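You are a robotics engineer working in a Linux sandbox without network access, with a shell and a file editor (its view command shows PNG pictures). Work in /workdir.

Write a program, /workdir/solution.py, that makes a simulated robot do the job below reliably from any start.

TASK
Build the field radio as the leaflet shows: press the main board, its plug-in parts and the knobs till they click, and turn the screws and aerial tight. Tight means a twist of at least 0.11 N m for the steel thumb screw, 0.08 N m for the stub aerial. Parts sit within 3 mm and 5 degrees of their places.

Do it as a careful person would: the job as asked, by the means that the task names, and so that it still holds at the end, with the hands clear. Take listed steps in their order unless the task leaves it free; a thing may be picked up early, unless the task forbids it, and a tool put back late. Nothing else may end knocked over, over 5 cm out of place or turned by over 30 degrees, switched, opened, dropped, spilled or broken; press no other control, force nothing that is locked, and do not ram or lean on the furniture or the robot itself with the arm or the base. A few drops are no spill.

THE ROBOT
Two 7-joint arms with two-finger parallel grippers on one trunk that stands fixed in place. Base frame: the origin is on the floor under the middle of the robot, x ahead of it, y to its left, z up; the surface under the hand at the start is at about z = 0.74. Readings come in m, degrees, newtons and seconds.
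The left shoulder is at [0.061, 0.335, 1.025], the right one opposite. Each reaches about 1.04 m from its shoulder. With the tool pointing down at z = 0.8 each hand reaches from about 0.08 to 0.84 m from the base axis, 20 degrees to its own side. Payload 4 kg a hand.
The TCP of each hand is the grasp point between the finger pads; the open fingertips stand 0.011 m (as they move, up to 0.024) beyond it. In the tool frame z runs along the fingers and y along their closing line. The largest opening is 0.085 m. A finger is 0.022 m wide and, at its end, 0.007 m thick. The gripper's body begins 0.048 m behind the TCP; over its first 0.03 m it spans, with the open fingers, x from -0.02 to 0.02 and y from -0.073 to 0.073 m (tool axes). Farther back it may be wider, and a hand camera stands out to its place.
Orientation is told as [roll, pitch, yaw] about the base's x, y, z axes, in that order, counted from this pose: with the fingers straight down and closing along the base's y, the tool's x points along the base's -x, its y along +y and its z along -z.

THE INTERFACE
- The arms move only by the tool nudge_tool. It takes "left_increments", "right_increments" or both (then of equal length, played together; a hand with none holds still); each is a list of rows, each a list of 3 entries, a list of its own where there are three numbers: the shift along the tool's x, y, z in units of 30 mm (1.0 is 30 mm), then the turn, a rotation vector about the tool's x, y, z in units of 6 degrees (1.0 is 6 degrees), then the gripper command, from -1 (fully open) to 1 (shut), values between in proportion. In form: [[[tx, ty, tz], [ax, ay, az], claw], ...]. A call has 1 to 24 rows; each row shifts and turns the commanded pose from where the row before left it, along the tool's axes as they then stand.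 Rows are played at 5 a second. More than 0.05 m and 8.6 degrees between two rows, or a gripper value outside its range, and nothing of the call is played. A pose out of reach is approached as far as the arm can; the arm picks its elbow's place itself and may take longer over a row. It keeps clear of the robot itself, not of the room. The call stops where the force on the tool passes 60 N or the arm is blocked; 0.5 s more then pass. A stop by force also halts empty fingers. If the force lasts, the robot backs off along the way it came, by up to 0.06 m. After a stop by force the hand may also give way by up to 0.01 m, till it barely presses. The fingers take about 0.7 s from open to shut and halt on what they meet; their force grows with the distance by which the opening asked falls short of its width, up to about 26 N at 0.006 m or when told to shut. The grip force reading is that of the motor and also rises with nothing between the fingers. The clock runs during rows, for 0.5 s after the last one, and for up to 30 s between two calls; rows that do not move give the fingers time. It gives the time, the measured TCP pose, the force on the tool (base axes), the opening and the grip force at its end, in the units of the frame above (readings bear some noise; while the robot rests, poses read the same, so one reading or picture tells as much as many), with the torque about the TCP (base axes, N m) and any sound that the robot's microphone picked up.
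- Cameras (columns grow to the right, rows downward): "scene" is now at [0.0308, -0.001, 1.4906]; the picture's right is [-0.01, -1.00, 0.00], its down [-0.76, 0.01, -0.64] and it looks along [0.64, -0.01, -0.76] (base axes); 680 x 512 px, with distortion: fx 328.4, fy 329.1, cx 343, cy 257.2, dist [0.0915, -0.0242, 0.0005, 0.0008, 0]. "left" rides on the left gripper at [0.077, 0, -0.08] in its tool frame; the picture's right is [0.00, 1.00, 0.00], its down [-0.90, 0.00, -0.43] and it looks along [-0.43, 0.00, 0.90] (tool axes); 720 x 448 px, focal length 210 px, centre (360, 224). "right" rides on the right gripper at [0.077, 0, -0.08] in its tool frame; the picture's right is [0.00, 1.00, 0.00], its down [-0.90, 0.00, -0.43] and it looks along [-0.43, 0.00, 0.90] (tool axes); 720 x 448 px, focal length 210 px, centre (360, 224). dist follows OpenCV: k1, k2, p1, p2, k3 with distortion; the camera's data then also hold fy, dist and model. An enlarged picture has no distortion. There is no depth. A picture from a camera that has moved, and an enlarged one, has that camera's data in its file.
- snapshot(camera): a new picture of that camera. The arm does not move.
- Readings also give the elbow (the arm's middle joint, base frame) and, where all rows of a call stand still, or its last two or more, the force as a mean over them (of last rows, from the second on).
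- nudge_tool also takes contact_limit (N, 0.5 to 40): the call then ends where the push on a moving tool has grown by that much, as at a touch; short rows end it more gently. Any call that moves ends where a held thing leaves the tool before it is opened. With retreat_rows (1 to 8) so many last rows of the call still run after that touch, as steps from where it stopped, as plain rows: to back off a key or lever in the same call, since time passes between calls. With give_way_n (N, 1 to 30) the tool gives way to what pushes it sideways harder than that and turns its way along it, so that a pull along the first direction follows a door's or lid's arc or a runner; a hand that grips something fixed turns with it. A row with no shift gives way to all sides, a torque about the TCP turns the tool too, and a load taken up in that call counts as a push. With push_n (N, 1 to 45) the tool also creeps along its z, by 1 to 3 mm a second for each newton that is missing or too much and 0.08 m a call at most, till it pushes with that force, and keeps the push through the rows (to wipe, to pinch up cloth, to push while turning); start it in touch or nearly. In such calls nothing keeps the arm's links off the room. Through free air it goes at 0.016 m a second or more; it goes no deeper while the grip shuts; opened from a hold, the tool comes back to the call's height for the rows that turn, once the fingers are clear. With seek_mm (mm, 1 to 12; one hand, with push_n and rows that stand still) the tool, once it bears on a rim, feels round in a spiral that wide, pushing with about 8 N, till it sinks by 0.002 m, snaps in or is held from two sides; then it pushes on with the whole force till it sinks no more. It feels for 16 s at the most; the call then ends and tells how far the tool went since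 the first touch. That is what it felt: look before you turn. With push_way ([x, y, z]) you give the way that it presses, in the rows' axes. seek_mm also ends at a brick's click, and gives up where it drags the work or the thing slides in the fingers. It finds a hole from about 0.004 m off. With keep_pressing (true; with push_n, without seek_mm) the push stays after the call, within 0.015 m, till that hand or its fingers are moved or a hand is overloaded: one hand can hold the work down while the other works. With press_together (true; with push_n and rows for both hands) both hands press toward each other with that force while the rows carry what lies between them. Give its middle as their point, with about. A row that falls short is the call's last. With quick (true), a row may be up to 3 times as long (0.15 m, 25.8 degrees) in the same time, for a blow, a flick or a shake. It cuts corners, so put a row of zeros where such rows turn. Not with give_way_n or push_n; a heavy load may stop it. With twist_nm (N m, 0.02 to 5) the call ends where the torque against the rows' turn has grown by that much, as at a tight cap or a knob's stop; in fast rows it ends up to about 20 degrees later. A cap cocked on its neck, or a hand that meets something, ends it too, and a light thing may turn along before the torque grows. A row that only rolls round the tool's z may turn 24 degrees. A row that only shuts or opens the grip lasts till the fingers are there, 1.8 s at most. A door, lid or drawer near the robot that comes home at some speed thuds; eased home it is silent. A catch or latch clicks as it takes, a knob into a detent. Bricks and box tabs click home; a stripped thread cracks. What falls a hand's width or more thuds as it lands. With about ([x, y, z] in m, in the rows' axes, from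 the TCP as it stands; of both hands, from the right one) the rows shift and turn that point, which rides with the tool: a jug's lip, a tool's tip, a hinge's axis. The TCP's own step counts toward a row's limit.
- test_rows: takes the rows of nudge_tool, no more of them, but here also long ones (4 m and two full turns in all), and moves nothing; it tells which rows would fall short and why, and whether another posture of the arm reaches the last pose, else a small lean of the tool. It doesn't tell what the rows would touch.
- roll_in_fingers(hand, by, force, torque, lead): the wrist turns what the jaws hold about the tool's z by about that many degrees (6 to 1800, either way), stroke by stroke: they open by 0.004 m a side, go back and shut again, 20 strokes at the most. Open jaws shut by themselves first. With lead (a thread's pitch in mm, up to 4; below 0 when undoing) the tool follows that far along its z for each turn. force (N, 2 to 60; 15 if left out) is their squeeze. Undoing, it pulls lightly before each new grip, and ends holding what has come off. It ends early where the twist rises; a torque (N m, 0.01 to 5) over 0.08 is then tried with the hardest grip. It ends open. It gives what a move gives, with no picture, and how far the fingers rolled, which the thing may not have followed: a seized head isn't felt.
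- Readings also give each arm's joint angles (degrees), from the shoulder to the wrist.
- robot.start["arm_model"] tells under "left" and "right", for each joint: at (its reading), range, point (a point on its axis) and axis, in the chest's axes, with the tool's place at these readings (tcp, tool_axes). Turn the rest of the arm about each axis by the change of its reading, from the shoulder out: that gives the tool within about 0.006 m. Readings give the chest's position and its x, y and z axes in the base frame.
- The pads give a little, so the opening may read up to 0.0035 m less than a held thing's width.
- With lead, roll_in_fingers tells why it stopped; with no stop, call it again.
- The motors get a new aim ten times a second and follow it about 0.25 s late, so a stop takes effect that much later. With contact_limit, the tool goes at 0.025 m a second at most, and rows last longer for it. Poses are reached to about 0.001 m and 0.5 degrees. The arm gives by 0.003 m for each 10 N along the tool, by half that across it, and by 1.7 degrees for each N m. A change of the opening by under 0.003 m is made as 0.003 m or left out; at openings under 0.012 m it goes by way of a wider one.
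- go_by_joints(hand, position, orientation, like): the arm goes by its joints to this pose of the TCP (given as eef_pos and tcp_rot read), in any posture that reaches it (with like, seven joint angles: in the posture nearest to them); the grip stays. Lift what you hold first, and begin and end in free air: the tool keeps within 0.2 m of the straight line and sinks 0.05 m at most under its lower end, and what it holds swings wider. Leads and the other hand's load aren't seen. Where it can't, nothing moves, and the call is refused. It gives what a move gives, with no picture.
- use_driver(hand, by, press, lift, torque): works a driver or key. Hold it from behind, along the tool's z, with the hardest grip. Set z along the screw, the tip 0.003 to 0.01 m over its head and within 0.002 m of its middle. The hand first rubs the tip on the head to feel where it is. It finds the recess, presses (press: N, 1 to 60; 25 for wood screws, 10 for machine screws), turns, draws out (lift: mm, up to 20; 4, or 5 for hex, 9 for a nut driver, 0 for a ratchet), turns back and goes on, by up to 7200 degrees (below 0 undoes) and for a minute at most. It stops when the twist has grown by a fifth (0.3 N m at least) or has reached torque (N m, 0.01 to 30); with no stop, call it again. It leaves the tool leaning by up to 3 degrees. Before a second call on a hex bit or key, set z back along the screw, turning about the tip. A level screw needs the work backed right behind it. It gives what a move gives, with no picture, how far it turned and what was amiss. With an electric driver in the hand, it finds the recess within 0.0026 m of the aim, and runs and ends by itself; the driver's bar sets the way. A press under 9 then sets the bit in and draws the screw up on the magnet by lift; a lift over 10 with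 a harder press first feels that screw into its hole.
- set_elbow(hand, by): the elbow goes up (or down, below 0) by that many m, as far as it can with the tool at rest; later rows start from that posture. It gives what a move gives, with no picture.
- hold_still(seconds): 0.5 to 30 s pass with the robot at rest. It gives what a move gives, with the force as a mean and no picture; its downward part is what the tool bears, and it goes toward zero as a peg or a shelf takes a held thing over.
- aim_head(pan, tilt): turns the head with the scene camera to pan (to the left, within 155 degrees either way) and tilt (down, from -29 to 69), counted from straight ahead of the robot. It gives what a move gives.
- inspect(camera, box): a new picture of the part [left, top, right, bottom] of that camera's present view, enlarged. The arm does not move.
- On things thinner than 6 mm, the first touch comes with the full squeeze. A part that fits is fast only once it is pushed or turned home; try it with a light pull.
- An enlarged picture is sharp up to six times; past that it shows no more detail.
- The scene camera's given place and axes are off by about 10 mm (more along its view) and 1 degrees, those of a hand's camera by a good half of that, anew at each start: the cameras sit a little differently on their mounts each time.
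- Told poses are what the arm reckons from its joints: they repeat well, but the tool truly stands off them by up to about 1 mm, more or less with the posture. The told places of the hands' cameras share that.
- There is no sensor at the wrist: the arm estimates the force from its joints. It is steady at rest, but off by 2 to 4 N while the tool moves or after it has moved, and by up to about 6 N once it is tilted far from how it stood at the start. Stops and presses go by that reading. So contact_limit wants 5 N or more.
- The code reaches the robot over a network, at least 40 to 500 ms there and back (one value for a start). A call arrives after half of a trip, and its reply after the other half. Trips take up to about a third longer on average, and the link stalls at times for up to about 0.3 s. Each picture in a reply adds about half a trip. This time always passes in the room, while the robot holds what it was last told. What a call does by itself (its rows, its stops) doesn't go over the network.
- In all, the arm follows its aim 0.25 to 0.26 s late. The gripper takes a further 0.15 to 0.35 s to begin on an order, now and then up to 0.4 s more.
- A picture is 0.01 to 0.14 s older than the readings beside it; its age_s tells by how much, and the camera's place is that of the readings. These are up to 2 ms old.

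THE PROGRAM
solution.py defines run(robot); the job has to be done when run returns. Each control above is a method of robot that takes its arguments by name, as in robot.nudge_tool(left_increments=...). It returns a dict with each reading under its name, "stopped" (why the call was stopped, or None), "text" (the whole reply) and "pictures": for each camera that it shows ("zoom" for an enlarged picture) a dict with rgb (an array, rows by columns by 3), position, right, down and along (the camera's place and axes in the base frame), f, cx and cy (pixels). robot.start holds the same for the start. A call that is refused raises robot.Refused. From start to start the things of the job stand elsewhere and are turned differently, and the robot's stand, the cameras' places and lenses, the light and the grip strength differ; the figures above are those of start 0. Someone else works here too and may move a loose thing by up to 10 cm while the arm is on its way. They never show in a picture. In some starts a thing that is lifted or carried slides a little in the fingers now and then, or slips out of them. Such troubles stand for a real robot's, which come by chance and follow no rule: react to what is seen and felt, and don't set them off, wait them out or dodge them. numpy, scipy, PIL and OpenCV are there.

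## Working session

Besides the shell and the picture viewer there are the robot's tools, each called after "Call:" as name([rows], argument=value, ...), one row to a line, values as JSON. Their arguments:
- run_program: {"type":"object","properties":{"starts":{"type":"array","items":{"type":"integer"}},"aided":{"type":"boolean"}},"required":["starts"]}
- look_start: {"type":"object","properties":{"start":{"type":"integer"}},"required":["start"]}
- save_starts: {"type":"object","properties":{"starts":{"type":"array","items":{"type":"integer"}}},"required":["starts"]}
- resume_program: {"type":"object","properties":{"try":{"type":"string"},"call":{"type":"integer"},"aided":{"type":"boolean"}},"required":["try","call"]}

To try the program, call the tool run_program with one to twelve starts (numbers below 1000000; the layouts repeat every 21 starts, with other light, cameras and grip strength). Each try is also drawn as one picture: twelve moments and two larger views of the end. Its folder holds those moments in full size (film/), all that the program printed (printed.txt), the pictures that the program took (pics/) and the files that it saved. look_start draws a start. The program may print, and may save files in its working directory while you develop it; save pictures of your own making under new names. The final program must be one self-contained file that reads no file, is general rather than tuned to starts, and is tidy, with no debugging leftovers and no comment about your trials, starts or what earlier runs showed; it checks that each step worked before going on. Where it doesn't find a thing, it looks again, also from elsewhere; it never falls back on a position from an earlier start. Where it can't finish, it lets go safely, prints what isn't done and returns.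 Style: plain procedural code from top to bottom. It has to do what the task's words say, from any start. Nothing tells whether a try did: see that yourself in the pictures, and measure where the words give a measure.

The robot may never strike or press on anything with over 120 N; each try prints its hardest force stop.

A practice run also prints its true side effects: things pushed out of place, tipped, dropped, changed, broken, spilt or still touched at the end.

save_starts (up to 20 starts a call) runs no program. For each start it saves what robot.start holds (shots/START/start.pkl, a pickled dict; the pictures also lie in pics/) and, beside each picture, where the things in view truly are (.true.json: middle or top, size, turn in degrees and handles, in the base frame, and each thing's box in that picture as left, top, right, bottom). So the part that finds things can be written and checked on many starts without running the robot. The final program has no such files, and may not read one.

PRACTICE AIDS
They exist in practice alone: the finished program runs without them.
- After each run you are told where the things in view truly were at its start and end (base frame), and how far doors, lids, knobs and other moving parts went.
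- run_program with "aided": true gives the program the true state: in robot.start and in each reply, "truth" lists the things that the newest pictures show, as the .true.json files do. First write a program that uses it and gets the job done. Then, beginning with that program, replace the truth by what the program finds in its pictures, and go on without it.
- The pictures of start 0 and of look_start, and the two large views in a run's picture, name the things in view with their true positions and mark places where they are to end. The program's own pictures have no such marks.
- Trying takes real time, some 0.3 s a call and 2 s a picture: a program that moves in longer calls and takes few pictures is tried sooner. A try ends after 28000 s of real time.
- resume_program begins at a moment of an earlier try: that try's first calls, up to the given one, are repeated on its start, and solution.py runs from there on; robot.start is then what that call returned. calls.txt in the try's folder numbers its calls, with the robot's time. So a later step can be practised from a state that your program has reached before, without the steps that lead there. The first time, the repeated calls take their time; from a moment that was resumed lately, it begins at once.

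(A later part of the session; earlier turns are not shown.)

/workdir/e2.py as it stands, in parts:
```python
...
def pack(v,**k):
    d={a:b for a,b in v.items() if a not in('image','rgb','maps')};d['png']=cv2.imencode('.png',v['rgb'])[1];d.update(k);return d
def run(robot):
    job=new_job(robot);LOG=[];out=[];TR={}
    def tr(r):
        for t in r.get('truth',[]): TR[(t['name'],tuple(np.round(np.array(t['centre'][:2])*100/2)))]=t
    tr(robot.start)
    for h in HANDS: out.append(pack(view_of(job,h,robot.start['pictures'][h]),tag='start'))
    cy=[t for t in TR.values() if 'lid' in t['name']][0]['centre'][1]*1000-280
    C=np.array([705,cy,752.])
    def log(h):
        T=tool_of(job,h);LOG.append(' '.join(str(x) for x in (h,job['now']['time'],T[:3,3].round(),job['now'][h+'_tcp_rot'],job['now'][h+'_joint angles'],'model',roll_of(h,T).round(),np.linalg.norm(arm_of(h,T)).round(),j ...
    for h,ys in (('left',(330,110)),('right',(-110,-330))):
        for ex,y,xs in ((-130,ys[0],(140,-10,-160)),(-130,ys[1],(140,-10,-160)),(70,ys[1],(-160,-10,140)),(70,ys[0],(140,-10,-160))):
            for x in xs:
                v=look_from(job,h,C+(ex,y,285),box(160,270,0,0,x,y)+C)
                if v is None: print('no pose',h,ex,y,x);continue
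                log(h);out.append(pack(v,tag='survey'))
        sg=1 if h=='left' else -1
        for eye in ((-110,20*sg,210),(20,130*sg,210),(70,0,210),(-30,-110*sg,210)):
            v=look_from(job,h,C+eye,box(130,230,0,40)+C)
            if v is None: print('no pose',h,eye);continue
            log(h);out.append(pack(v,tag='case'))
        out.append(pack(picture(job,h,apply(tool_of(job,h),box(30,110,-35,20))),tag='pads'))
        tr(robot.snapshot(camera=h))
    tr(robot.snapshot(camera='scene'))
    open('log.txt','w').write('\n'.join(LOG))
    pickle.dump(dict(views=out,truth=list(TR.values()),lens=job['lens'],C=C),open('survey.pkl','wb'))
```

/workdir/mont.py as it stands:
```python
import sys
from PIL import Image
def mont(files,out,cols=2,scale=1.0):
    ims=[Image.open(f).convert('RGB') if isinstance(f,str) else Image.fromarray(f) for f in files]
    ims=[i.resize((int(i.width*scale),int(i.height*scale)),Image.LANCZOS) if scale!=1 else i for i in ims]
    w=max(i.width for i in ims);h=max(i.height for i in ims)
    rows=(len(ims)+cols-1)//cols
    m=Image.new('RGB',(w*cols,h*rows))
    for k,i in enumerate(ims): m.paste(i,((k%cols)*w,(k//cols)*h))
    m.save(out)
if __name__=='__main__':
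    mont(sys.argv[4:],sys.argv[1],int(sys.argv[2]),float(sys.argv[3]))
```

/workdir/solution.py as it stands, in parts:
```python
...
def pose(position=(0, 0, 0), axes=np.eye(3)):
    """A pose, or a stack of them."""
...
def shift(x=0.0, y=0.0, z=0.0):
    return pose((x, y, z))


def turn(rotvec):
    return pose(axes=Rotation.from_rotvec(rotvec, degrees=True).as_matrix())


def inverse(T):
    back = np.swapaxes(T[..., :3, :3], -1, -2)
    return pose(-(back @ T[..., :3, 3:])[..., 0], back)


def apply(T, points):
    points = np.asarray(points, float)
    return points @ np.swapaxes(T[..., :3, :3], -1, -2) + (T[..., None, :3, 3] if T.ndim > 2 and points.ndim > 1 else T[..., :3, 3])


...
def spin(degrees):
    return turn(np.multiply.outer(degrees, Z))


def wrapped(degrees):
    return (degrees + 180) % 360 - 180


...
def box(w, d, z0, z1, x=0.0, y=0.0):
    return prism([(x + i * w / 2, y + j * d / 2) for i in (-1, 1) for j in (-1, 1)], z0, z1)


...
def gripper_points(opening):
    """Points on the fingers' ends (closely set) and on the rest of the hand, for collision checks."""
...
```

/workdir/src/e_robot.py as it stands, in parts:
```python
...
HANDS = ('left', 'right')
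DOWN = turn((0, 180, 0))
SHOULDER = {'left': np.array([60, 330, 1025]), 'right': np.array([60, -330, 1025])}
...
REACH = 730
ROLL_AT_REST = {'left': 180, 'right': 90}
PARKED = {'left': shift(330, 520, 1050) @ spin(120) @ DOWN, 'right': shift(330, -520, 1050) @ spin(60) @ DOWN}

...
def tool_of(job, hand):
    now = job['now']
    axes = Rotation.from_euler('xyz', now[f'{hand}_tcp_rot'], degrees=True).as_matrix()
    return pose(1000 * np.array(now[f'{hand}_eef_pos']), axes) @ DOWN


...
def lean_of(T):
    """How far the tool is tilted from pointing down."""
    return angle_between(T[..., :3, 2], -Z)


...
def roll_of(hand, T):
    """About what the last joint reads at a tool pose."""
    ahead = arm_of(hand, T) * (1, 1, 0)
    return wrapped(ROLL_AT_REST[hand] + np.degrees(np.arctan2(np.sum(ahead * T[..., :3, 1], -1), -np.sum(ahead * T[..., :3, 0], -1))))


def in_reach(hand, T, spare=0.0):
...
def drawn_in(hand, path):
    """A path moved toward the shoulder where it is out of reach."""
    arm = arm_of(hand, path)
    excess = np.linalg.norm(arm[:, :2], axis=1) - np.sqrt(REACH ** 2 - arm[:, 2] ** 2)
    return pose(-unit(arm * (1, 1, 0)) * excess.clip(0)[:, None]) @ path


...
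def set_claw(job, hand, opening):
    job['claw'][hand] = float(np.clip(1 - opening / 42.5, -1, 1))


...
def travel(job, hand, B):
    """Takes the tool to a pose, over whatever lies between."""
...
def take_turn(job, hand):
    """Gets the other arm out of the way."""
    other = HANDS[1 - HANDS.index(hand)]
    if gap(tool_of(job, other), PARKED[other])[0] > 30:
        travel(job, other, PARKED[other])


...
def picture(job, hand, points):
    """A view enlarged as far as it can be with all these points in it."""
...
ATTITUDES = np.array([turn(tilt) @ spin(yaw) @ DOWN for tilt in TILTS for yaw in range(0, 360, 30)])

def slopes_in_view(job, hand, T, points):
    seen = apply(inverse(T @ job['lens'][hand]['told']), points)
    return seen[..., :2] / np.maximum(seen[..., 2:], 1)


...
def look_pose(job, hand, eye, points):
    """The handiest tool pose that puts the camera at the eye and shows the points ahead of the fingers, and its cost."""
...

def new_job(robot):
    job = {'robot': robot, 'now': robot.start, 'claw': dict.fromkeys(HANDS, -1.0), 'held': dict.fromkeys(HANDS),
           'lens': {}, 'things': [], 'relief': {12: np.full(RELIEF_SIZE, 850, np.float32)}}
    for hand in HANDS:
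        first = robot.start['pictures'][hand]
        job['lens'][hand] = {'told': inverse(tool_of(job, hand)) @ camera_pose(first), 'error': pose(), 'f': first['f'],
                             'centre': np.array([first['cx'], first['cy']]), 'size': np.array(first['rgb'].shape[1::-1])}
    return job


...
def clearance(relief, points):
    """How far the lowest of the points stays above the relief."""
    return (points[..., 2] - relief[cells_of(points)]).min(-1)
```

Call:
run_program(starts=[0,11], aided=true)

```text
start 0: the program ran to its end; ended at 126 s after 101 calls; force stops 0; side effects: none; picture: runs/009_start0/film.png
truly, at the start (base frame, m): orange battery middle [0.553, 0.093, 0.761], turned 115.0 degrees; radio lid middle [0.77, 0.3, 0.78], turned -90.0 degrees; green main board middle [0.645, 0.295, 0.771], turned -90.0 degrees; red tuner module middle [0.753, -0.176, 0.76], turned 37.0 degrees; blue processor module middle [0.643, -0.312, 0.76], turned -177.0 degrees; purple display module middle [0.69, -0.422, 0.751], turned 66.0 degrees; silver crystal middle [0.562, -0.067, 0.758], turned -8.0 degrees; black buzzer middle [0.884, -0.241, 0.749], turned 165.0 degrees; tin shield middle [0.799, 0.126, 0.762], turned 93.0 degrees; steel thumb screw middle [0.575, -0.109, 0.762], turned 102.0 degrees; steel thumb screw middle [0.535, -0.173, 0.762], turned 35.0 degrees; steel thumb screw middle [0.625, -0.385, 0.762], turned 94.0 degrees; steel thumb screw middle [0.74, -0.26, 0.762], turned -33.0 degrees; black radio knob middle [0.596, -0.164, 0.761], turned 151.0 degrees; black radio knob middle [0.494, -0.248, 0.751], turned -87.0 degrees; black radio knob middle [0.823, -0.376, 0.761], turned -144.0 degrees
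truly, at the end (base frame, m): orange battery middle [0.553, 0.093, 0.761], turned 115.0 degrees; radio lid middle [0.77, 0.3, 0.78], turned -90.0 degrees; green main board middle [0.645, 0.295, 0.771], turned -90.0 degrees; red tuner module middle [0.753, -0.176, 0.76], turned 37.0 degrees; blue processor module middle [0.643, -0.312, 0.76], turned -177.0 degrees; silver crystal middle [0.562, -0.067, 0.758], turned -8.0 degrees; black buzzer middle [0.884, -0.241, 0.749], turned 165.0 degrees; tin shield middle [0.799, 0.126, 0.762], turned 93.0 degrees; steel thumb screw middle [0.575, -0.109, 0.762], turned 102.0 degrees; steel thumb screw middle [0.535, -0.173, 0.762], turned 35.0 degrees; steel thumb screw middle [0.625, -0.385, 0.762], turned 94.0 degrees; black radio knob middle [0.596, -0.164, 0.761], turned 151.0 degrees; black radio knob middle [0.494, -0.248, 0.751], turned -87.0 degrees; black radio knob middle [0.823, -0.376, 0.761], turned -144.0 degrees; stub aerial middle [0.68, -0.36, 0.799], turned -90.0 degrees; radio case middle [0.705, 0.02, 0.777], turned -90.0 degrees
no pose right (70, 0, 210)

start 11: the program ran to its end; ended at 102 s after 84 calls; force stops 0; side effects: none; picture: runs/009_start11/film.png
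truly, at the start (base frame, m): orange battery middle [0.49, 0.169, 0.753], turned 173.0 degrees; radio lid middle [0.77, 0.5, 0.78], turned -90.0 degrees; green main board middle [0.645, 0.495, 0.771], turned -90.0 degrees; red tuner module middle [0.622, -0.207, 0.76], turned 27.0 degrees; blue processor module middle [0.788, -0.145, 0.762], turned -2.0 degrees; purple display module middle [0.825, 0.107, 0.761], turned 115.0 degrees; silver crystal middle [0.738, -0.179, 0.758], turned -70.0 degrees; black buzzer middle [0.532, -0.157, 0.761], turned 31.0 degrees; tin shield middle [0.596, 0.257, 0.762], turned 104.0 degrees; steel thumb screw middle [0.591, -0.014, 0.762], turned 110.0 degrees; steel thumb screw middle [0.544, -0.006, 0.762], turned -109.0 degrees; steel thumb screw middle [0.582, 0.113, 0.762], turned 74.0 degrees; steel thumb screw middle [0.723, -0.128, 0.762], turned 42.0 degrees; black radio knob middle [0.518, 0.091, 0.761], turned 126.0 degrees; black radio knob middle [0.543, 0.037, 0.761], turned 137.0 degrees; black radio knob middle [0.483, -0.231, 0.749], turned -52.0 degrees
truly, at the end (base frame, m): orange battery middle [0.49, 0.169, 0.753], turned 173.0 degrees; radio lid middle [0.77, 0.5, 0.78], turned -90.0 degrees; green main board middle [0.645, 0.495, 0.771], turned -90.0 degrees; red tuner module middle [0.622, -0.207, 0.76], turned 27.0 degrees; blue processor module middle [0.788, -0.145, 0.762], turned -2.0 degrees; purple display module middle [0.825, 0.107, 0.761], turned 115.0 degrees; black buzzer middle [0.532, -0.157, 0.761], turned 31.0 degrees; tin shield middle [0.596, 0.257, 0.762], turned 104.0 degrees; steel thumb screw middle [0.591, -0.014, 0.762], turned 110.0 degrees; steel thumb screw middle [0.544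, -0.006, 0.762], turned -109.0 degrees; steel thumb screw middle [0.582, 0.113, 0.762], turned 74.0 degrees; steel thumb screw middle [0.723, -0.128, 0.762], turned 42.0 degrees; black radio knob middle [0.518, 0.091, 0.761], turned 126.0 degrees; black radio knob middle [0.543, 0.037, 0.761], turned 137.0 degrees; black radio knob middle [0.483, -0.231, 0.749], turned -52.0 degrees; stub aerial middle [0.68, -0.16, 0.799], turned -90.0 degrees
no pose right 70 -110 -10
no pose right 70 -110 -160
no pose right (-110, -20, 210)
no pose right (70, 0, 210)
no pose right (-30, 110, 210)
```

```bash
cd /workdir; awk '!s[$2]++' runs/009_start0/log.txt | cut -c1-170; echo; awk '!s[$2]++' runs/009_start11/log.txt | cut -c1-170 | tail -12; grep -c go_by runs/009_start*/calls.txt; cat >> dev.py <<'E'
def load(run):
    d=pickle.load(open(f'/workdir/runs/{run}/survey.pkl','rb'))
    for v in d['views']:
        v['rgb']=cv2.imdecode(v.pop('png'),1);v['image']=cv2.GaussianBlur(v['rgb'].astype(np.float32),(0,0),0.8)
    return d
E
python3 - <<'E'
from dev import *
d=load('009_start0');mont([v['rgb'] for v in d['views']],'v/a.png',6,0.45)
E
```

```text
left 18.1 [644. 385. 959.] [-29.1, 7.2, 57.8] [-27.2, 33.5, -12.9, 85.9, -25.5, 49.5, 152.3] model 142.0 542.0 [0.2629, 0.4399, 1.3759] None
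left 21.0 [614. 394. 942.] [-7.9, 13.0, 59.6] [-17.3, 40.9, -4.9, 68.4, -12.1, 74.5, 136.7] model 134.0 610.0 [0.3212, 0.417, 1.343] None
left 23.4 [656. 153. 964.] [-14.5, -3.5, 30.3] [6.9, 37.8, -10.0, 70.4, -2.0, 59.6, 136.8] model 139.0 603.0 [0.3159, 0.304, 1.3582] None
left 25.4 [626. 151. 941.] [-4.1, 14.2, 29.4] [6.9, 50.8, -11.1, 49.5, -4.2, 87.7, 136.1] model 138.0 668.0 [0.3831, 0.2968, 1.2921] None
left 29.6 [709. 170. 956.] [0.3, 0.0, 150.1] [17.7, 57.6, 17.0, 30.0, -14.6, 93.6, 20.6] model 16.0 711.0 [0.4008, 0.227, 1.2491] None
left 32.0 [753. 180. 942.] [-3.9, 14.3, 119.5] [10.8, 52.2, 7.3, 45.5, -15.7, 71.4, 56.7] model 53.0 679.0 [0.3881, 0.2727, 1.2822] None
left 34.2 [754. 401. 941.] [-4.0, 14.5, 119.4] [-9.5, 53.2, 5.9, 43.6, -18.0, 75.8, 76.0] model 72.0 684.0 [0.3921, 0.3909, 1.2762] None
left 36.6 [709. 388. 957.] [-0.3, -0.2, 150.1] [0.0, 53.3, 16.8, 39.2, -13.0, 88.7, 40.4] model 35.0 695.0 [0.3991, 0.336, 1.2751] None
left 41.7 [672.  39. 883.] [0.1, 0.1, -0.1] [22.0, 61.3, -12.1, 36.1, 10.7, 83.4, 150.9] model 155.0 699.0 [0.4029, 0.1971, 1.228] None
left 49.6 [657. 112. 883.] [0.4, -0.1, -150.0] [30.9, 53.8, 28.3, 54.8, -23.6, 75.9, -37.3] model -50.0 656.0 [0.356, 0.1602, 1.2709] None
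left 52.5 [709.  60. 882.] [0.0, 0.0, 150.2] [25.3, 67.3, 16.8, 22.1, -15.5, 91.4, 10.8] model 7.0 722.0 [0.414, 0.1691, 1.1848] None
left 54.8 [652. -10. 890.] [-14.6, -4.0, 120.6] [43.5, 58.7, 22.0, 43.0, -4.0, 77.0, 28.5] model 23.0 686.0 [0.3261, 0.086, 1.2411] None
right 65.2 [ 585. -131.  931.] [26.4, 37.5, -140.7] [13.2, 28.4, -26.5, 117.6, 99.2, 34.7, -89.9] model -78.0 387.0 [0.253, -0.291, 1.3958] None
right 68.2 [ 524. -113.  940.] [-3.9, 14.6, -150.6] [-17.6, 40.3, -65.0, 96.9, 43.1, 54.1, -29.5] model -99.0 487.0 [0.312, -0.42, 1.3491] None
right 76.0 [ 671. -309.  980.] [-0.1, -15.1, 0.1] [10.5, 33.5, 14.6, 75.0, -9.6, 57.4, -175.1] model 92.0 588.0 [0.2911, -0.293, 1.375] None
right 84.3 [ 524. -334.  940.] [-4.0, 14.3, -150.7] [-38.5, 27.6, -42.8, 102.0, 10.6, 46.7, 24.0] model -129.0 465.0 [0.2051, -0.454, 1.4001] None
right 87.2 [ 707. -272.  957.] [-0.1, 0.0, 150.2] [0.6, 53.7, -14.5, 39.0, 11.6, 88.1, -39.6] model -55.0 693.0 [0.3981, -0.3321, 1.275] None
right 89.8 [ 752. -259.  940.] [-4.1, 14.5, 119.3] [10.3, 53.0, -2.7, 44.1, 15.2, 75.0, -74.9] model -18.0 682.0 [0.391, -0.275, 1.278] None
right 92.7 [748. -91. 928.] [0.0, 30.0, -180.0] [17.6, 45.7, -12.9, 68.6, 32.1, 42.5, -43.8] model -63.0 609.0 [0.3481, -0.2439, 1.32] None
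right 94.4 [721. -91. 938.] [0.3, 15.0, -179.8] [17.3, 50.3, -13.2, 51.3, 18.1, 66.3, -29.9] model -67.0 664.0 [0.3699, -0.2389, 1.2949] None
right 96.2 [696. -91. 958.] [-0.4, 0.1, 179.6] [19.0, 60.8, -7.3, 23.0, 6.1, 96.2, -22.3] model -69.0 720.0 [0.409, -0.216, 1.2309] None
right 104.2 [673.   1. 882.] [-0.1, 0.1, 0.3] [23.5, 67.3, -26.4, 25.2, 24.2, 90.0, 145.9] model 118.0 717.0 [0.4171, -0.181, 1.1899] None
right 119.1 [724. -14. 905.] [0.1, -15.1, 89.9] [19.0, 69.0, -3.1, 16.1, -11.3, 89.8, -110.6] model 19.0 728.0 [0.4329, -0.2069, 1.176] None
right 124.7 [651.  48. 890.] [14.5, -4.0, -120.2] [36.6, 63.7, -10.0, 31.2, 24.1, 84.9, 17.2] model -111.0 708.0 [0.366, -0.1101, 1.2121] None

left 47.9 [662. 278. 883.] [0.0, 0.2, 29.9] [-1.6, 48.9, -13.9, 63.1, 11.0, 69.3, 138.6] model 145.0 628.0 [0.3761, 0.3447, 1.3029] None
left 56.2 [658. 312. 882.] [0.3, 0.1, -149.7] [15.2, 48.6, 28.7, 66.6, -22.8, 69.9, -17.4] model -32.0 620.0 [0.368, 0.2531, 1.3011] None
left 58.4 [697. 220. 881.] [-0.4, -0.1, 179.9] [17.8, 55.1, 21.5, 50.5, -17.5, 77.1, -0.9] model -10.0 668.0 [0.3921, 0.2301, 1.2639] None
left 61.5 [651. 191. 890.] [-14.5, -3.5, 120.3] [28.5, 43.5, 16.3, 74.3, 2.2, 56.1, 41.8] model 39.0 591.0 [0.3179, 0.196, 1.3291] None
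right 74.6 [610.  66. 939.] [22.2, 20.4, -86.0] [5.3, 48.3, -53.7, 81.2, 53.1, 42.7, 19.3] model -148.0 557.0 [0.37, -0.3089, 1.3092] None
right 79.6 [523. 131. 942.] [3.6, 14.4, 150.6] [45.2, 56.2, -21.6, 39.9, 32.3, 89.3, -89.4] model -9.0 691.0 [0.3091, -0.0871, 1.261] None
right 83.2 [ 584. -149.  934.] [26.6, 37.5, -140.9] [22.9, 24.7, -10.0, 119.8, 101.3, 25.8, -93.5] model -80.0 379.0 [0.223, -0.267, 1.4069] None
right 86.9 [ 525. -133.  941.] [-4.0, 14.4, -150.5] [-14.4, 32.8, -50.7, 98.1, 28.2, 47.8, -15.2] model -102.0 483.0 [0.275, -0.393, 1.3811] None
right 89.9 [ 698. -110.  957.] [0.1, 0.0, -179.7] [13.4, 61.4, -30.1, 25.1, 26.4, 96.4, -25.5] model -71.0 716.0 [0.419, -0.2509, 1.2291] None
right 93.1 [757. -73. 935.] [-16.1, 25.5, 145.9] [17.9, 48.0, -16.1, 63.2, 34.6, 46.9, -75.3] model -31.0 627.0 [0.3579, -0.2401, 1.3078] None
right 96.1 [757.  71. 934.] [15.9, 25.7, -146.4] [29.6, 61.5, -25.5, 36.6, 45.1, 64.3, -20.8] model -80.0 697.0 [0.384, -0.1532, 1.2279] None
right 100.0 [712. 182. 902.] [-29.3, -7.2, 121.8] [29.7, 62.7, -24.0, 39.7, 21.8, 50.3, -105.2] model 6.0 691.0 [0.3869, -0.1499, 1.2201] None
runs/009_start0/calls.txt:0
runs/009_start11/calls.txt:0
```

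View /workdir/v/a.png

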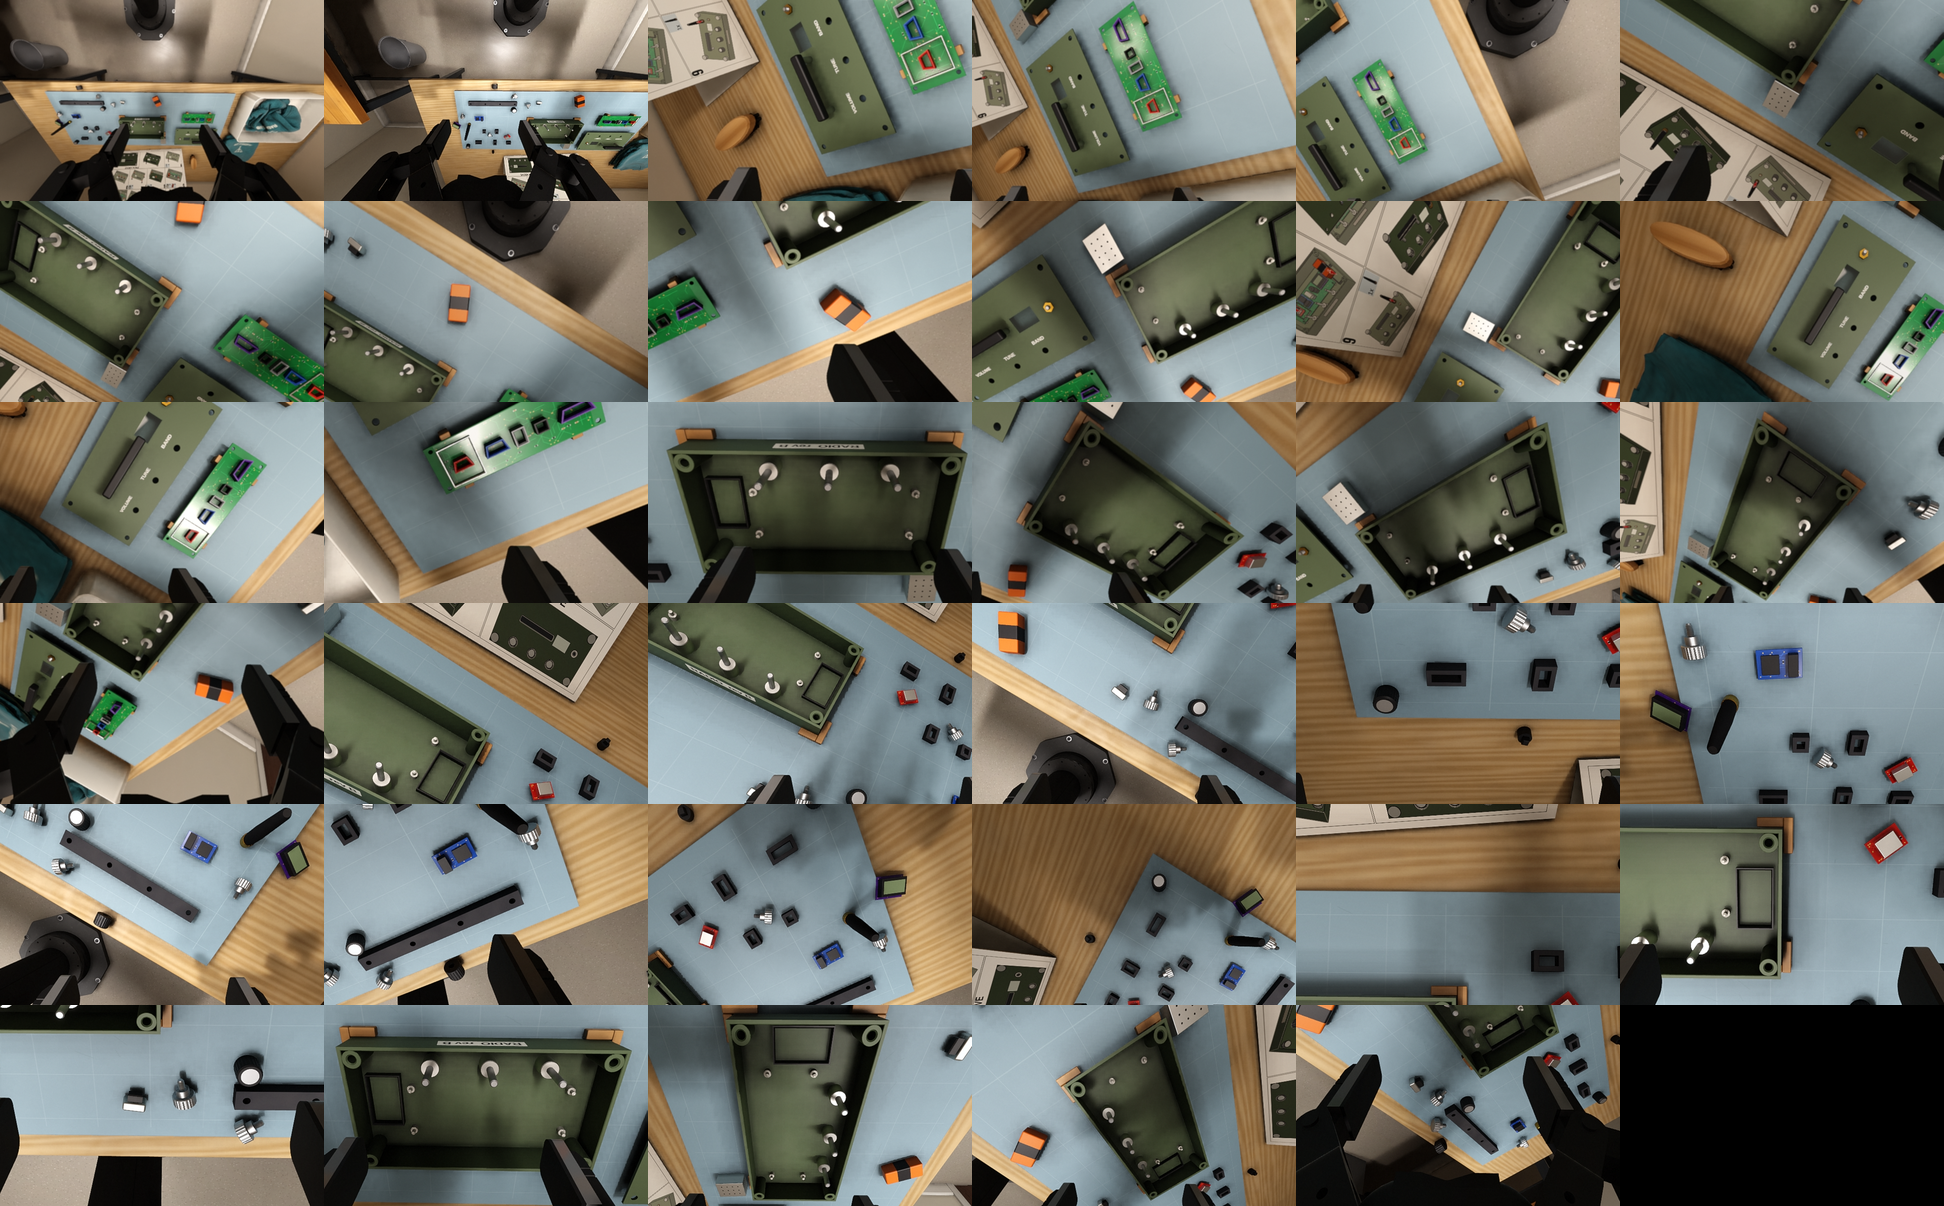

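```bash
cd /workdir; python3 - <<'E'
s=open('src/e_robot.py').read()
s=s.replace("ROLL_AT_REST = {'left': 180, 'right': 90}\n","")
s=s.replace("@ spin(120) @ DOWN, 'right': shift(330, -520, 1050) @ spin(60) @ DOWN}","@ spin(190) @ DOWN, 'right': shift(330, -520, 1050) @ spin(170) @ DOWN}")
s=s.replace("    return wrapped(ROLL_AT_REST[hand] + np.degrees(np.arctan2(np.sum(ahead * T[..., :3, 1], -1), -np.sum(ahead * T[..., :3, 0], -1))))",
"    across, along = np.sum(ahead * T[..., :3, 1], -1), np.sum(ahead * T[..., :3, 0], -1)\n    return -np.sign(SHOULDER[hand][1]) * np.degrees(np.arctan2(across, along))")
a=s.index('def slopes_in_view');b=s.index('def new_job')
s=s[:a]+'''def look_pose(job, hand, eye, points, roll):
    """The handiest tool pose that puts the camera at the eye and shows the points ahead of the fingers, and its cost."""
    camera = job['lens'][hand]['told']
    T = pose(eye - apply(ATTITUDES, camera[:3, 3])) @ ATTITUDES
    seen = apply(inverse(T @ camera), points)
    across, down = np.moveaxis(seen[..., :2] / np.maximum(seen[..., 2:], 1), -1, 0)
    shown = (np.abs(across).max(1) < 1.3) & (down.min(1) > -1.0) & (down.max(1) < 0.45)
    cost = np.abs(roll_of(hand, T) - roll) / 60 + lean_of(T) / 40 + 2 * np.hypot(across.mean(1), down.mean(1))
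    hand_points = np.vstack([p[::3] for p in gripper_points(85)])
    for i in sorted(np.flatnonzero(shown & in_reach(hand, T, 3)), key=cost.__getitem__):
        if clearance(job['relief'][12], apply(T[i], hand_points)) > 15:
            return T[i], cost[i]
    return None, np.inf


def look(job, hand, eyes, points, roll=None):
    """A view of the points from the best of the (eye, cost) pairs, or None where the hand gets to none."""
    roll = job['now'][f'{hand}_joint angles'][6] if roll is None else roll
    options = [(*look_pose(job, hand, eye, points, roll), extra) for eye, extra in eyes]
    T = min(options, key=lambda option: option[1] + option[2])[0]
    if T is None:
        return None
    take_turn(job, hand)
    set_claw(job, hand, 85)
    travel(job, hand, T)
    return picture(job, hand, points)


'''+s[b:]
open('src/e_robot.py','w').write(s)
s=open('e2.py').read()
a=s.index("    for h,ys in");b=s.index("    tr(robot.snapshot(camera='scene'))")
s=s[:a]+'''    for h in HANDS:
        take_turn(job,h)
        ys=[y for y in (330,110,-110,-330) if (y+cy>0)==(h=='left')]
        for ex,t,y in [(-130,30,y) for y in ys]+[(65,8,y) for y in ys[::-1]]:
            R=turn((0,-t,0))@spin(180)@DOWN
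            travel(job,h,drawn_in(h,np.array([pose(C+(ex,y,285)-apply(R,job['lens'][h]['told'][:3,3]))@R]))[0]);log(h)
            for x in (-165,-15,135): out.append(pack(picture(job,h,box(160,280,0,0,x,y)+C),tag='survey'))
            tr(robot.snapshot(camera=h)) if ex>0 and y==ys[-1] else 0
        out.append(pack(picture(job,h,apply(tool_of(job,h),box(30,110,-35,20))),tag='pads'))
        for roll in (-100,100):
            v=look(job,h,[(C+apply(spin(a),(r,0,215)),r/100) for a in range(0,360,45) for r in (90,160,240)],box(130,230,0,40)+C,roll)
            if v is None: print('no pose',h,roll);continue
            log(h);out.append(pack(v,tag='case'))
'''+s[b:]
open('e2.py','w').write(s)
E
cat src/[a-e]_*.py e2.py > solution.py
```

```text
(no output)
```

Call:
run_program(starts=[0,11,2,4], aided=true)

```text
start 0: the program ran to its end; ended at 70 s after 66 calls; force stops 0; side effects: none; picture: runs/010_start0/film.png
truly, at the start (base frame, m): orange battery middle [0.553, 0.093, 0.761], turned 115.0 degrees; radio lid middle [0.77, 0.3, 0.78], turned -90.0 degrees; green main board middle [0.645, 0.295, 0.771], turned -90.0 degrees; red tuner module middle [0.753, -0.176, 0.76], turned 37.0 degrees; blue processor module middle [0.643, -0.312, 0.76], turned -177.0 degrees; purple display module middle [0.69, -0.422, 0.751], turned 66.0 degrees; silver crystal middle [0.562, -0.067, 0.758], turned -8.0 degrees; black buzzer middle [0.884, -0.241, 0.749], turned 165.0 degrees; tin shield middle [0.799, 0.126, 0.762], turned 93.0 degrees; steel thumb screw middle [0.575, -0.109, 0.762], turned 102.0 degrees; steel thumb screw middle [0.535, -0.173, 0.762], turned 35.0 degrees; steel thumb screw middle [0.625, -0.385, 0.762], turned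 94.0 degrees; steel thumb screw middle [0.74, -0.26, 0.762], turned -33.0 degrees; black radio knob middle [0.596, -0.164, 0.761], turned 151.0 degrees; black radio knob middle [0.494, -0.248, 0.751], turned -87.0 degrees; black radio knob middle [0.823, -0.376, 0.761], turned -144.0 degrees
truly, at the end (base frame, m): orange battery middle [0.553, 0.093, 0.761], turned 115.0 degrees; radio lid middle [0.77, 0.3, 0.78], turned -90.0 degrees; green main board middle [0.645, 0.295, 0.771], turned -90.0 degrees; red tuner module middle [0.753, -0.176, 0.76], turned 37.0 degrees; blue processor module middle [0.643, -0.312, 0.76], turned -177.0 degrees; purple display module middle [0.69, -0.422, 0.751], turned 66.0 degrees; silver crystal middle [0.562, -0.067, 0.758], turned -8.0 degrees; black buzzer middle [0.884, -0.241, 0.749], turned 165.0 degrees; tin shield middle [0.799, 0.126, 0.762], turned 93.0 degrees; steel thumb screw middle [0.575, -0.109, 0.762], turned 102.0 degrees; steel thumb screw middle [0.535, -0.173, 0.762], turned 35.0 degrees; steel thumb screw middle [0.625, -0.385, 0.762], turned 94.0 degrees; steel thumb screw middle [0.74, -0.26, 0.762], turned -33.0 degrees; black radio knob middle [0.596, -0.164, 0.761], turned 151.0 degrees; black radio knob middle [0.494, -0.248, 0.751], turned -87.0 degrees; black radio knob middle [0.823, -0.376, 0.761], turned -144.0 degrees

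start 11: the program ran to its end; ended at 76 s after 65 calls; force stops 0; side effects: none; picture: runs/010_start11/film.png
truly, at the start (base frame, m): orange battery middle [0.49, 0.169, 0.753], turned 173.0 degrees; radio lid middle [0.77, 0.5, 0.78], turned -90.0 degrees; green main board middle [0.645, 0.495, 0.771], turned -90.0 degrees; red tuner module middle [0.622, -0.207, 0.76], turned 27.0 degrees; blue processor module middle [0.788, -0.145, 0.762], turned -2.0 degrees; purple display module middle [0.825, 0.107, 0.761], turned 115.0 degrees; silver crystal middle [0.738, -0.179, 0.758], turned -70.0 degrees; black buzzer middle [0.532, -0.157, 0.761], turned 31.0 degrees; tin shield middle [0.596, 0.257, 0.762], turned 104.0 degrees; steel thumb screw middle [0.591, -0.014, 0.762], turned 110.0 degrees; steel thumb screw middle [0.544, -0.006, 0.762], turned -109.0 degrees; steel thumb screw middle [0.582, 0.113, 0.762], turned 74.0 degrees; steel thumb screw middle [0.723, -0.128, 0.762], turned 42.0 degrees; black radio knob middle [0.518, 0.091, 0.761], turned 126.0 degrees; black radio knob middle [0.543, 0.037, 0.761], turned 137.0 degrees; black radio knob middle [0.483, -0.231, 0.749], turned -52.0 degrees
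truly, at the end (base frame, m): orange battery middle [0.49, 0.169, 0.753], turned 173.0 degrees; radio lid middle [0.77, 0.5, 0.78], turned -90.0 degrees; green main board middle [0.645, 0.495, 0.771], turned -90.0 degrees; red tuner module middle [0.622, -0.207, 0.76], turned 27.0 degrees; blue processor module middle [0.788, -0.145, 0.762], turned -2.0 degrees; purple display module middle [0.825, 0.107, 0.761], turned 115.0 degrees; silver crystal middle [0.738, -0.179, 0.758], turned -70.0 degrees; black buzzer middle [0.532, -0.157, 0.761], turned 31.0 degrees; tin shield middle [0.596, 0.257, 0.762], turned 104.0 degrees; steel thumb screw middle [0.591, -0.014, 0.762], turned 110.0 degrees; steel thumb screw middle [0.544, -0.006, 0.762], turned -109.0 degrees; steel thumb screw middle [0.582, 0.113, 0.762], turned 74.0 degrees; steel thumb screw middle [0.723, -0.128, 0.762], turned 42.0 degrees; black radio knob middle [0.518, 0.091, 0.761], turned 126.0 degrees; black radio knob middle [0.543, 0.037, 0.761], turned 137.0 degrees; black radio knob middle [0.483, -0.231, 0.749], turned -52.0 degrees

start 2: the program ran to its end; ended at 77 s after 65 calls; force stops 0; side effects: none; picture: runs/010_start2/film.png
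truly, at the start (base frame, m): orange battery middle [0.596, 0.136, 0.761], turned -23.0 degrees; radio lid middle [0.77, 0.4, 0.78], turned -90.0 degrees; green main board middle [0.645, 0.395, 0.771], turned -90.0 degrees; red tuner module middle [0.896, -0.112, 0.748], turned 11.0 degrees; blue processor module middle [0.616, -0.291, 0.76], turned 58.0 degrees; purple display module middle [0.755, -0.195, 0.761], turned 168.0 degrees; silver crystal middle [0.724, -0.269, 0.758], turned -126.0 degrees; black buzzer middle [0.613, -0.238, 0.761], turned 87.0 degrees; tin shield middle [0.622, -0.164, 0.762], turned -163.0 degrees; steel thumb screw middle [0.57, -0.009, 0.762], turned -126.0 degrees; steel thumb screw middle [0.54, -0.149, 0.762], turned 4.0 degrees; steel thumb screw middle [0.615, 0.081, 0.762], turned -27.0 degrees; steel thumb screw middle [0.768, -0.019, 0.762], turned -105.0 degrees; black radio knob middle [0.653, -0.043, 0.761], turned 141.0 degrees; black radio knob middle [0.531, -0.069, 0.761], turned 177.0 degrees; black radio knob middle [0.488, 0.029, 0.751], turned -89.0 degrees
truly, at the end (base frame, m): orange battery middle [0.596, 0.136, 0.761], turned -23.0 degrees; radio lid middle [0.77, 0.4, 0.78], turned -90.0 degrees; green main board middle [0.645, 0.395, 0.771], turned -90.0 degrees; red tuner module middle [0.896, -0.112, 0.748], turned 11.0 degrees; blue processor module middle [0.616, -0.291, 0.76], turned 58.0 degrees; purple display module middle [0.755, -0.195, 0.761], turned 168.0 degrees; silver crystal middle [0.724, -0.269, 0.758], turned -126.0 degrees; black buzzer middle [0.613, -0.238, 0.761], turned 87.0 degrees; tin shield middle [0.622, -0.164, 0.762], turned -163.0 degrees; steel thumb screw middle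 [0.57, -0.009, 0.762], turned -126.0 degrees; steel thumb screw middle [0.54, -0.149, 0.762], turned 4.0 degrees; steel thumb screw middle [0.615, 0.081, 0.762], turned -27.0 degrees; steel thumb screw middle [0.768, -0.019, 0.762], turned -105.0 degrees; black radio knob middle [0.653, -0.043, 0.761], turned 141.0 degrees; black radio knob middle [0.531, -0.069, 0.761], turned 177.0 degrees; black radio knob middle [0.488, 0.029, 0.751], turned -89.0 degrees

start 4: the program ran to its end; ended at 75 s after 65 calls; force stops 0; side effects: none; picture: runs/010_start4/film.png
truly, at the start (base frame, m): orange battery middle [0.509, 0.32, 0.759], turned 108.0 degrees; radio lid middle [0.77, 0.35, 0.78], turned -90.0 degrees; green main board middle [0.645, 0.345, 0.771], turned -90.0 degrees; red tuner module middle [0.727, -0.103, 0.76], turned 92.0 degrees; blue processor module middle [0.869, -0.279, 0.75], turned 158.0 degrees; purple display module middle [0.76, -0.321, 0.761], turned -124.0 degrees; silver crystal middle [0.611, 0.097, 0.758], turned 89.0 degrees; black buzzer middle [0.604, -0.417, 0.749], turned 30.0 degrees; tin shield middle [0.522, 0.107, 0.762], turned -178.0 degrees; steel thumb screw middle [0.542, -0.167, 0.762], turned 142.0 degrees; steel thumb screw middle [0.662, -0.114, 0.762], turned -88.0 degrees; steel thumb screw middle [0.493, -0.045, 0.748], turned 161.0 degrees; steel thumb screw middle [0.846, -0.333, 0.762], turned 135.0 degrees; black radio knob middle [0.551, -0.062, 0.761], turned -155.0 degrees; black radio knob middle [0.637, -0.196, 0.761], turned 24.0 degrees; black radio knob middle [0.835, -0.133, 0.761], turned 97.0 degrees
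truly, at the end (base frame, m): orange battery middle [0.509, 0.32, 0.759], turned 108.0 degrees; radio lid middle [0.77, 0.35, 0.78], turned -90.0 degrees; green main board middle [0.645, 0.345, 0.771], turned -90.0 degrees; red tuner module middle [0.727, -0.103, 0.76], turned 92.0 degrees; blue processor module middle [0.869, -0.279, 0.75], turned 158.0 degrees; purple display module middle [0.76, -0.321, 0.761], turned -124.0 degrees; silver crystal middle [0.611, 0.097, 0.758], turned 89.0 degrees; black buzzer middle [0.604, -0.417, 0.749], turned 30.0 degrees; tin shield middle [0.522, 0.107, 0.762], turned -178.0 degrees; steel thumb screw middle [0.542, -0.167, 0.762], turned 142.0 degrees; steel thumb screw middle [0.662, -0.114, 0.762], turned -88.0 degrees; steel thumb screw middle [0.493, -0.045, 0.748], turned 161.0 degrees; steel thumb screw middle [0.846, -0.333, 0.762], turned 135.0 degrees; black radio knob middle [0.551, -0.062, 0.761], turned -155.0 degrees; black radio knob middle [0.637, -0.196, 0.761], turned 24.0 degrees; black radio knob middle [0.835, -0.133, 0.761], turned 97.0 degrees
```

```bash
cd /workdir; cat runs/010_start0/log.txt | cut -c1-170; python3 - <<'E'
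from dev import *
d=load('010_start4');mont([v['rgb'] for v in d['views']],'v/a.png',6,0.45)
E
```

```text
left 15.2 [548. 352. 929.] [-0.1, 29.9, -179.8] [2.5, 16.6, 7.6, 120.6, -17.7, 13.7, 20.2] model 4.0 377.0 [0.1809, 0.3301, 1.428] None
left 17.9 [548. 130. 930.] [0.1, 29.9, 179.8] [59.6, 25.4, 39.5, 112.2, -8.8, 20.4, -19.1] model -34.0 425.0 [0.159, 0.1752, 1.403] None
left 20.7 [705. 132. 947.] [-0.1, 8.0, 180.0] [25.2, 50.3, 19.0, 48.3, -13.0, 75.3, -11.3] model -18.0 674.0 [0.357, 0.1968, 1.2921] None
left 23.7 [705. 351. 948.] [0.2, 8.2, 180.0] [5.1, 44.7, 16.4, 59.0, -13.4, 69.6, 9.8] model 2.0 643.0 [0.3571, 0.309, 1.323] None
left 27.2 [702.  46. 886.] [-0.2, 0.3, -149.9] [27.6, 67.2, 22.0, 22.0, -19.9, 92.2, -49.6] model -54.0 723.0 [0.407, 0.155, 1.185] None
left 35.0 [692.  19. 886.] [-0.1, 0.2, -0.1] [26.1, 68.2, 1.0, 19.2, -1.1, 92.7, 154.3] model 154.0 725.0 [0.4129, 0.163, 1.1809] None
right 47.0 [550. -93. 928.] [0.3, 30.0, 179.8] [11.7, 29.4, -33.7, 106.0, 60.6, 40.2, -84.3] model -40.0 446.0 [0.2608, -0.2951, 1.3929] None
right 50.5 [ 548. -310.  928.] [0.0, 30.2, -179.9] [-27.6, 21.7, -39.5, 119.8, 55.1, 20.4, -54.8] model -4.0 374.0 [0.192, -0.4068, 1.417] None
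right 53.3 [ 704. -312.  946.] [-0.3, 7.6, -180.0] [-14.8, 50.5, -40.7, 57.2, 32.9, 74.2, -19.3] model -2.0 644.0 [0.3701, -0.4188, 1.2949] None
right 57.1 [704. -92. 946.] [0.3, 8.3, -179.9] [10.4, 56.4, -37.4, 42.2, 35.4, 81.3, -34.9] model -22.0 685.0 [0.4042, -0.273, 1.2609] None
right 61.5 [640.  35. 888.] [0.2, -0.1, 90.0] [26.8, 63.7, -22.6, 31.6, 19.9, 86.8, -128.4] model -122.0 707.0 [0.3982, -0.166, 1.2132] None
right 69.5 [684. -19. 888.] [0.3, -0.3, -29.8] [18.6, 69.5, -48.1, 25.1, 44.4, 92.6, 113.2] model 124.0 716.0 [0.4339, -0.2121, 1.1771] None
```

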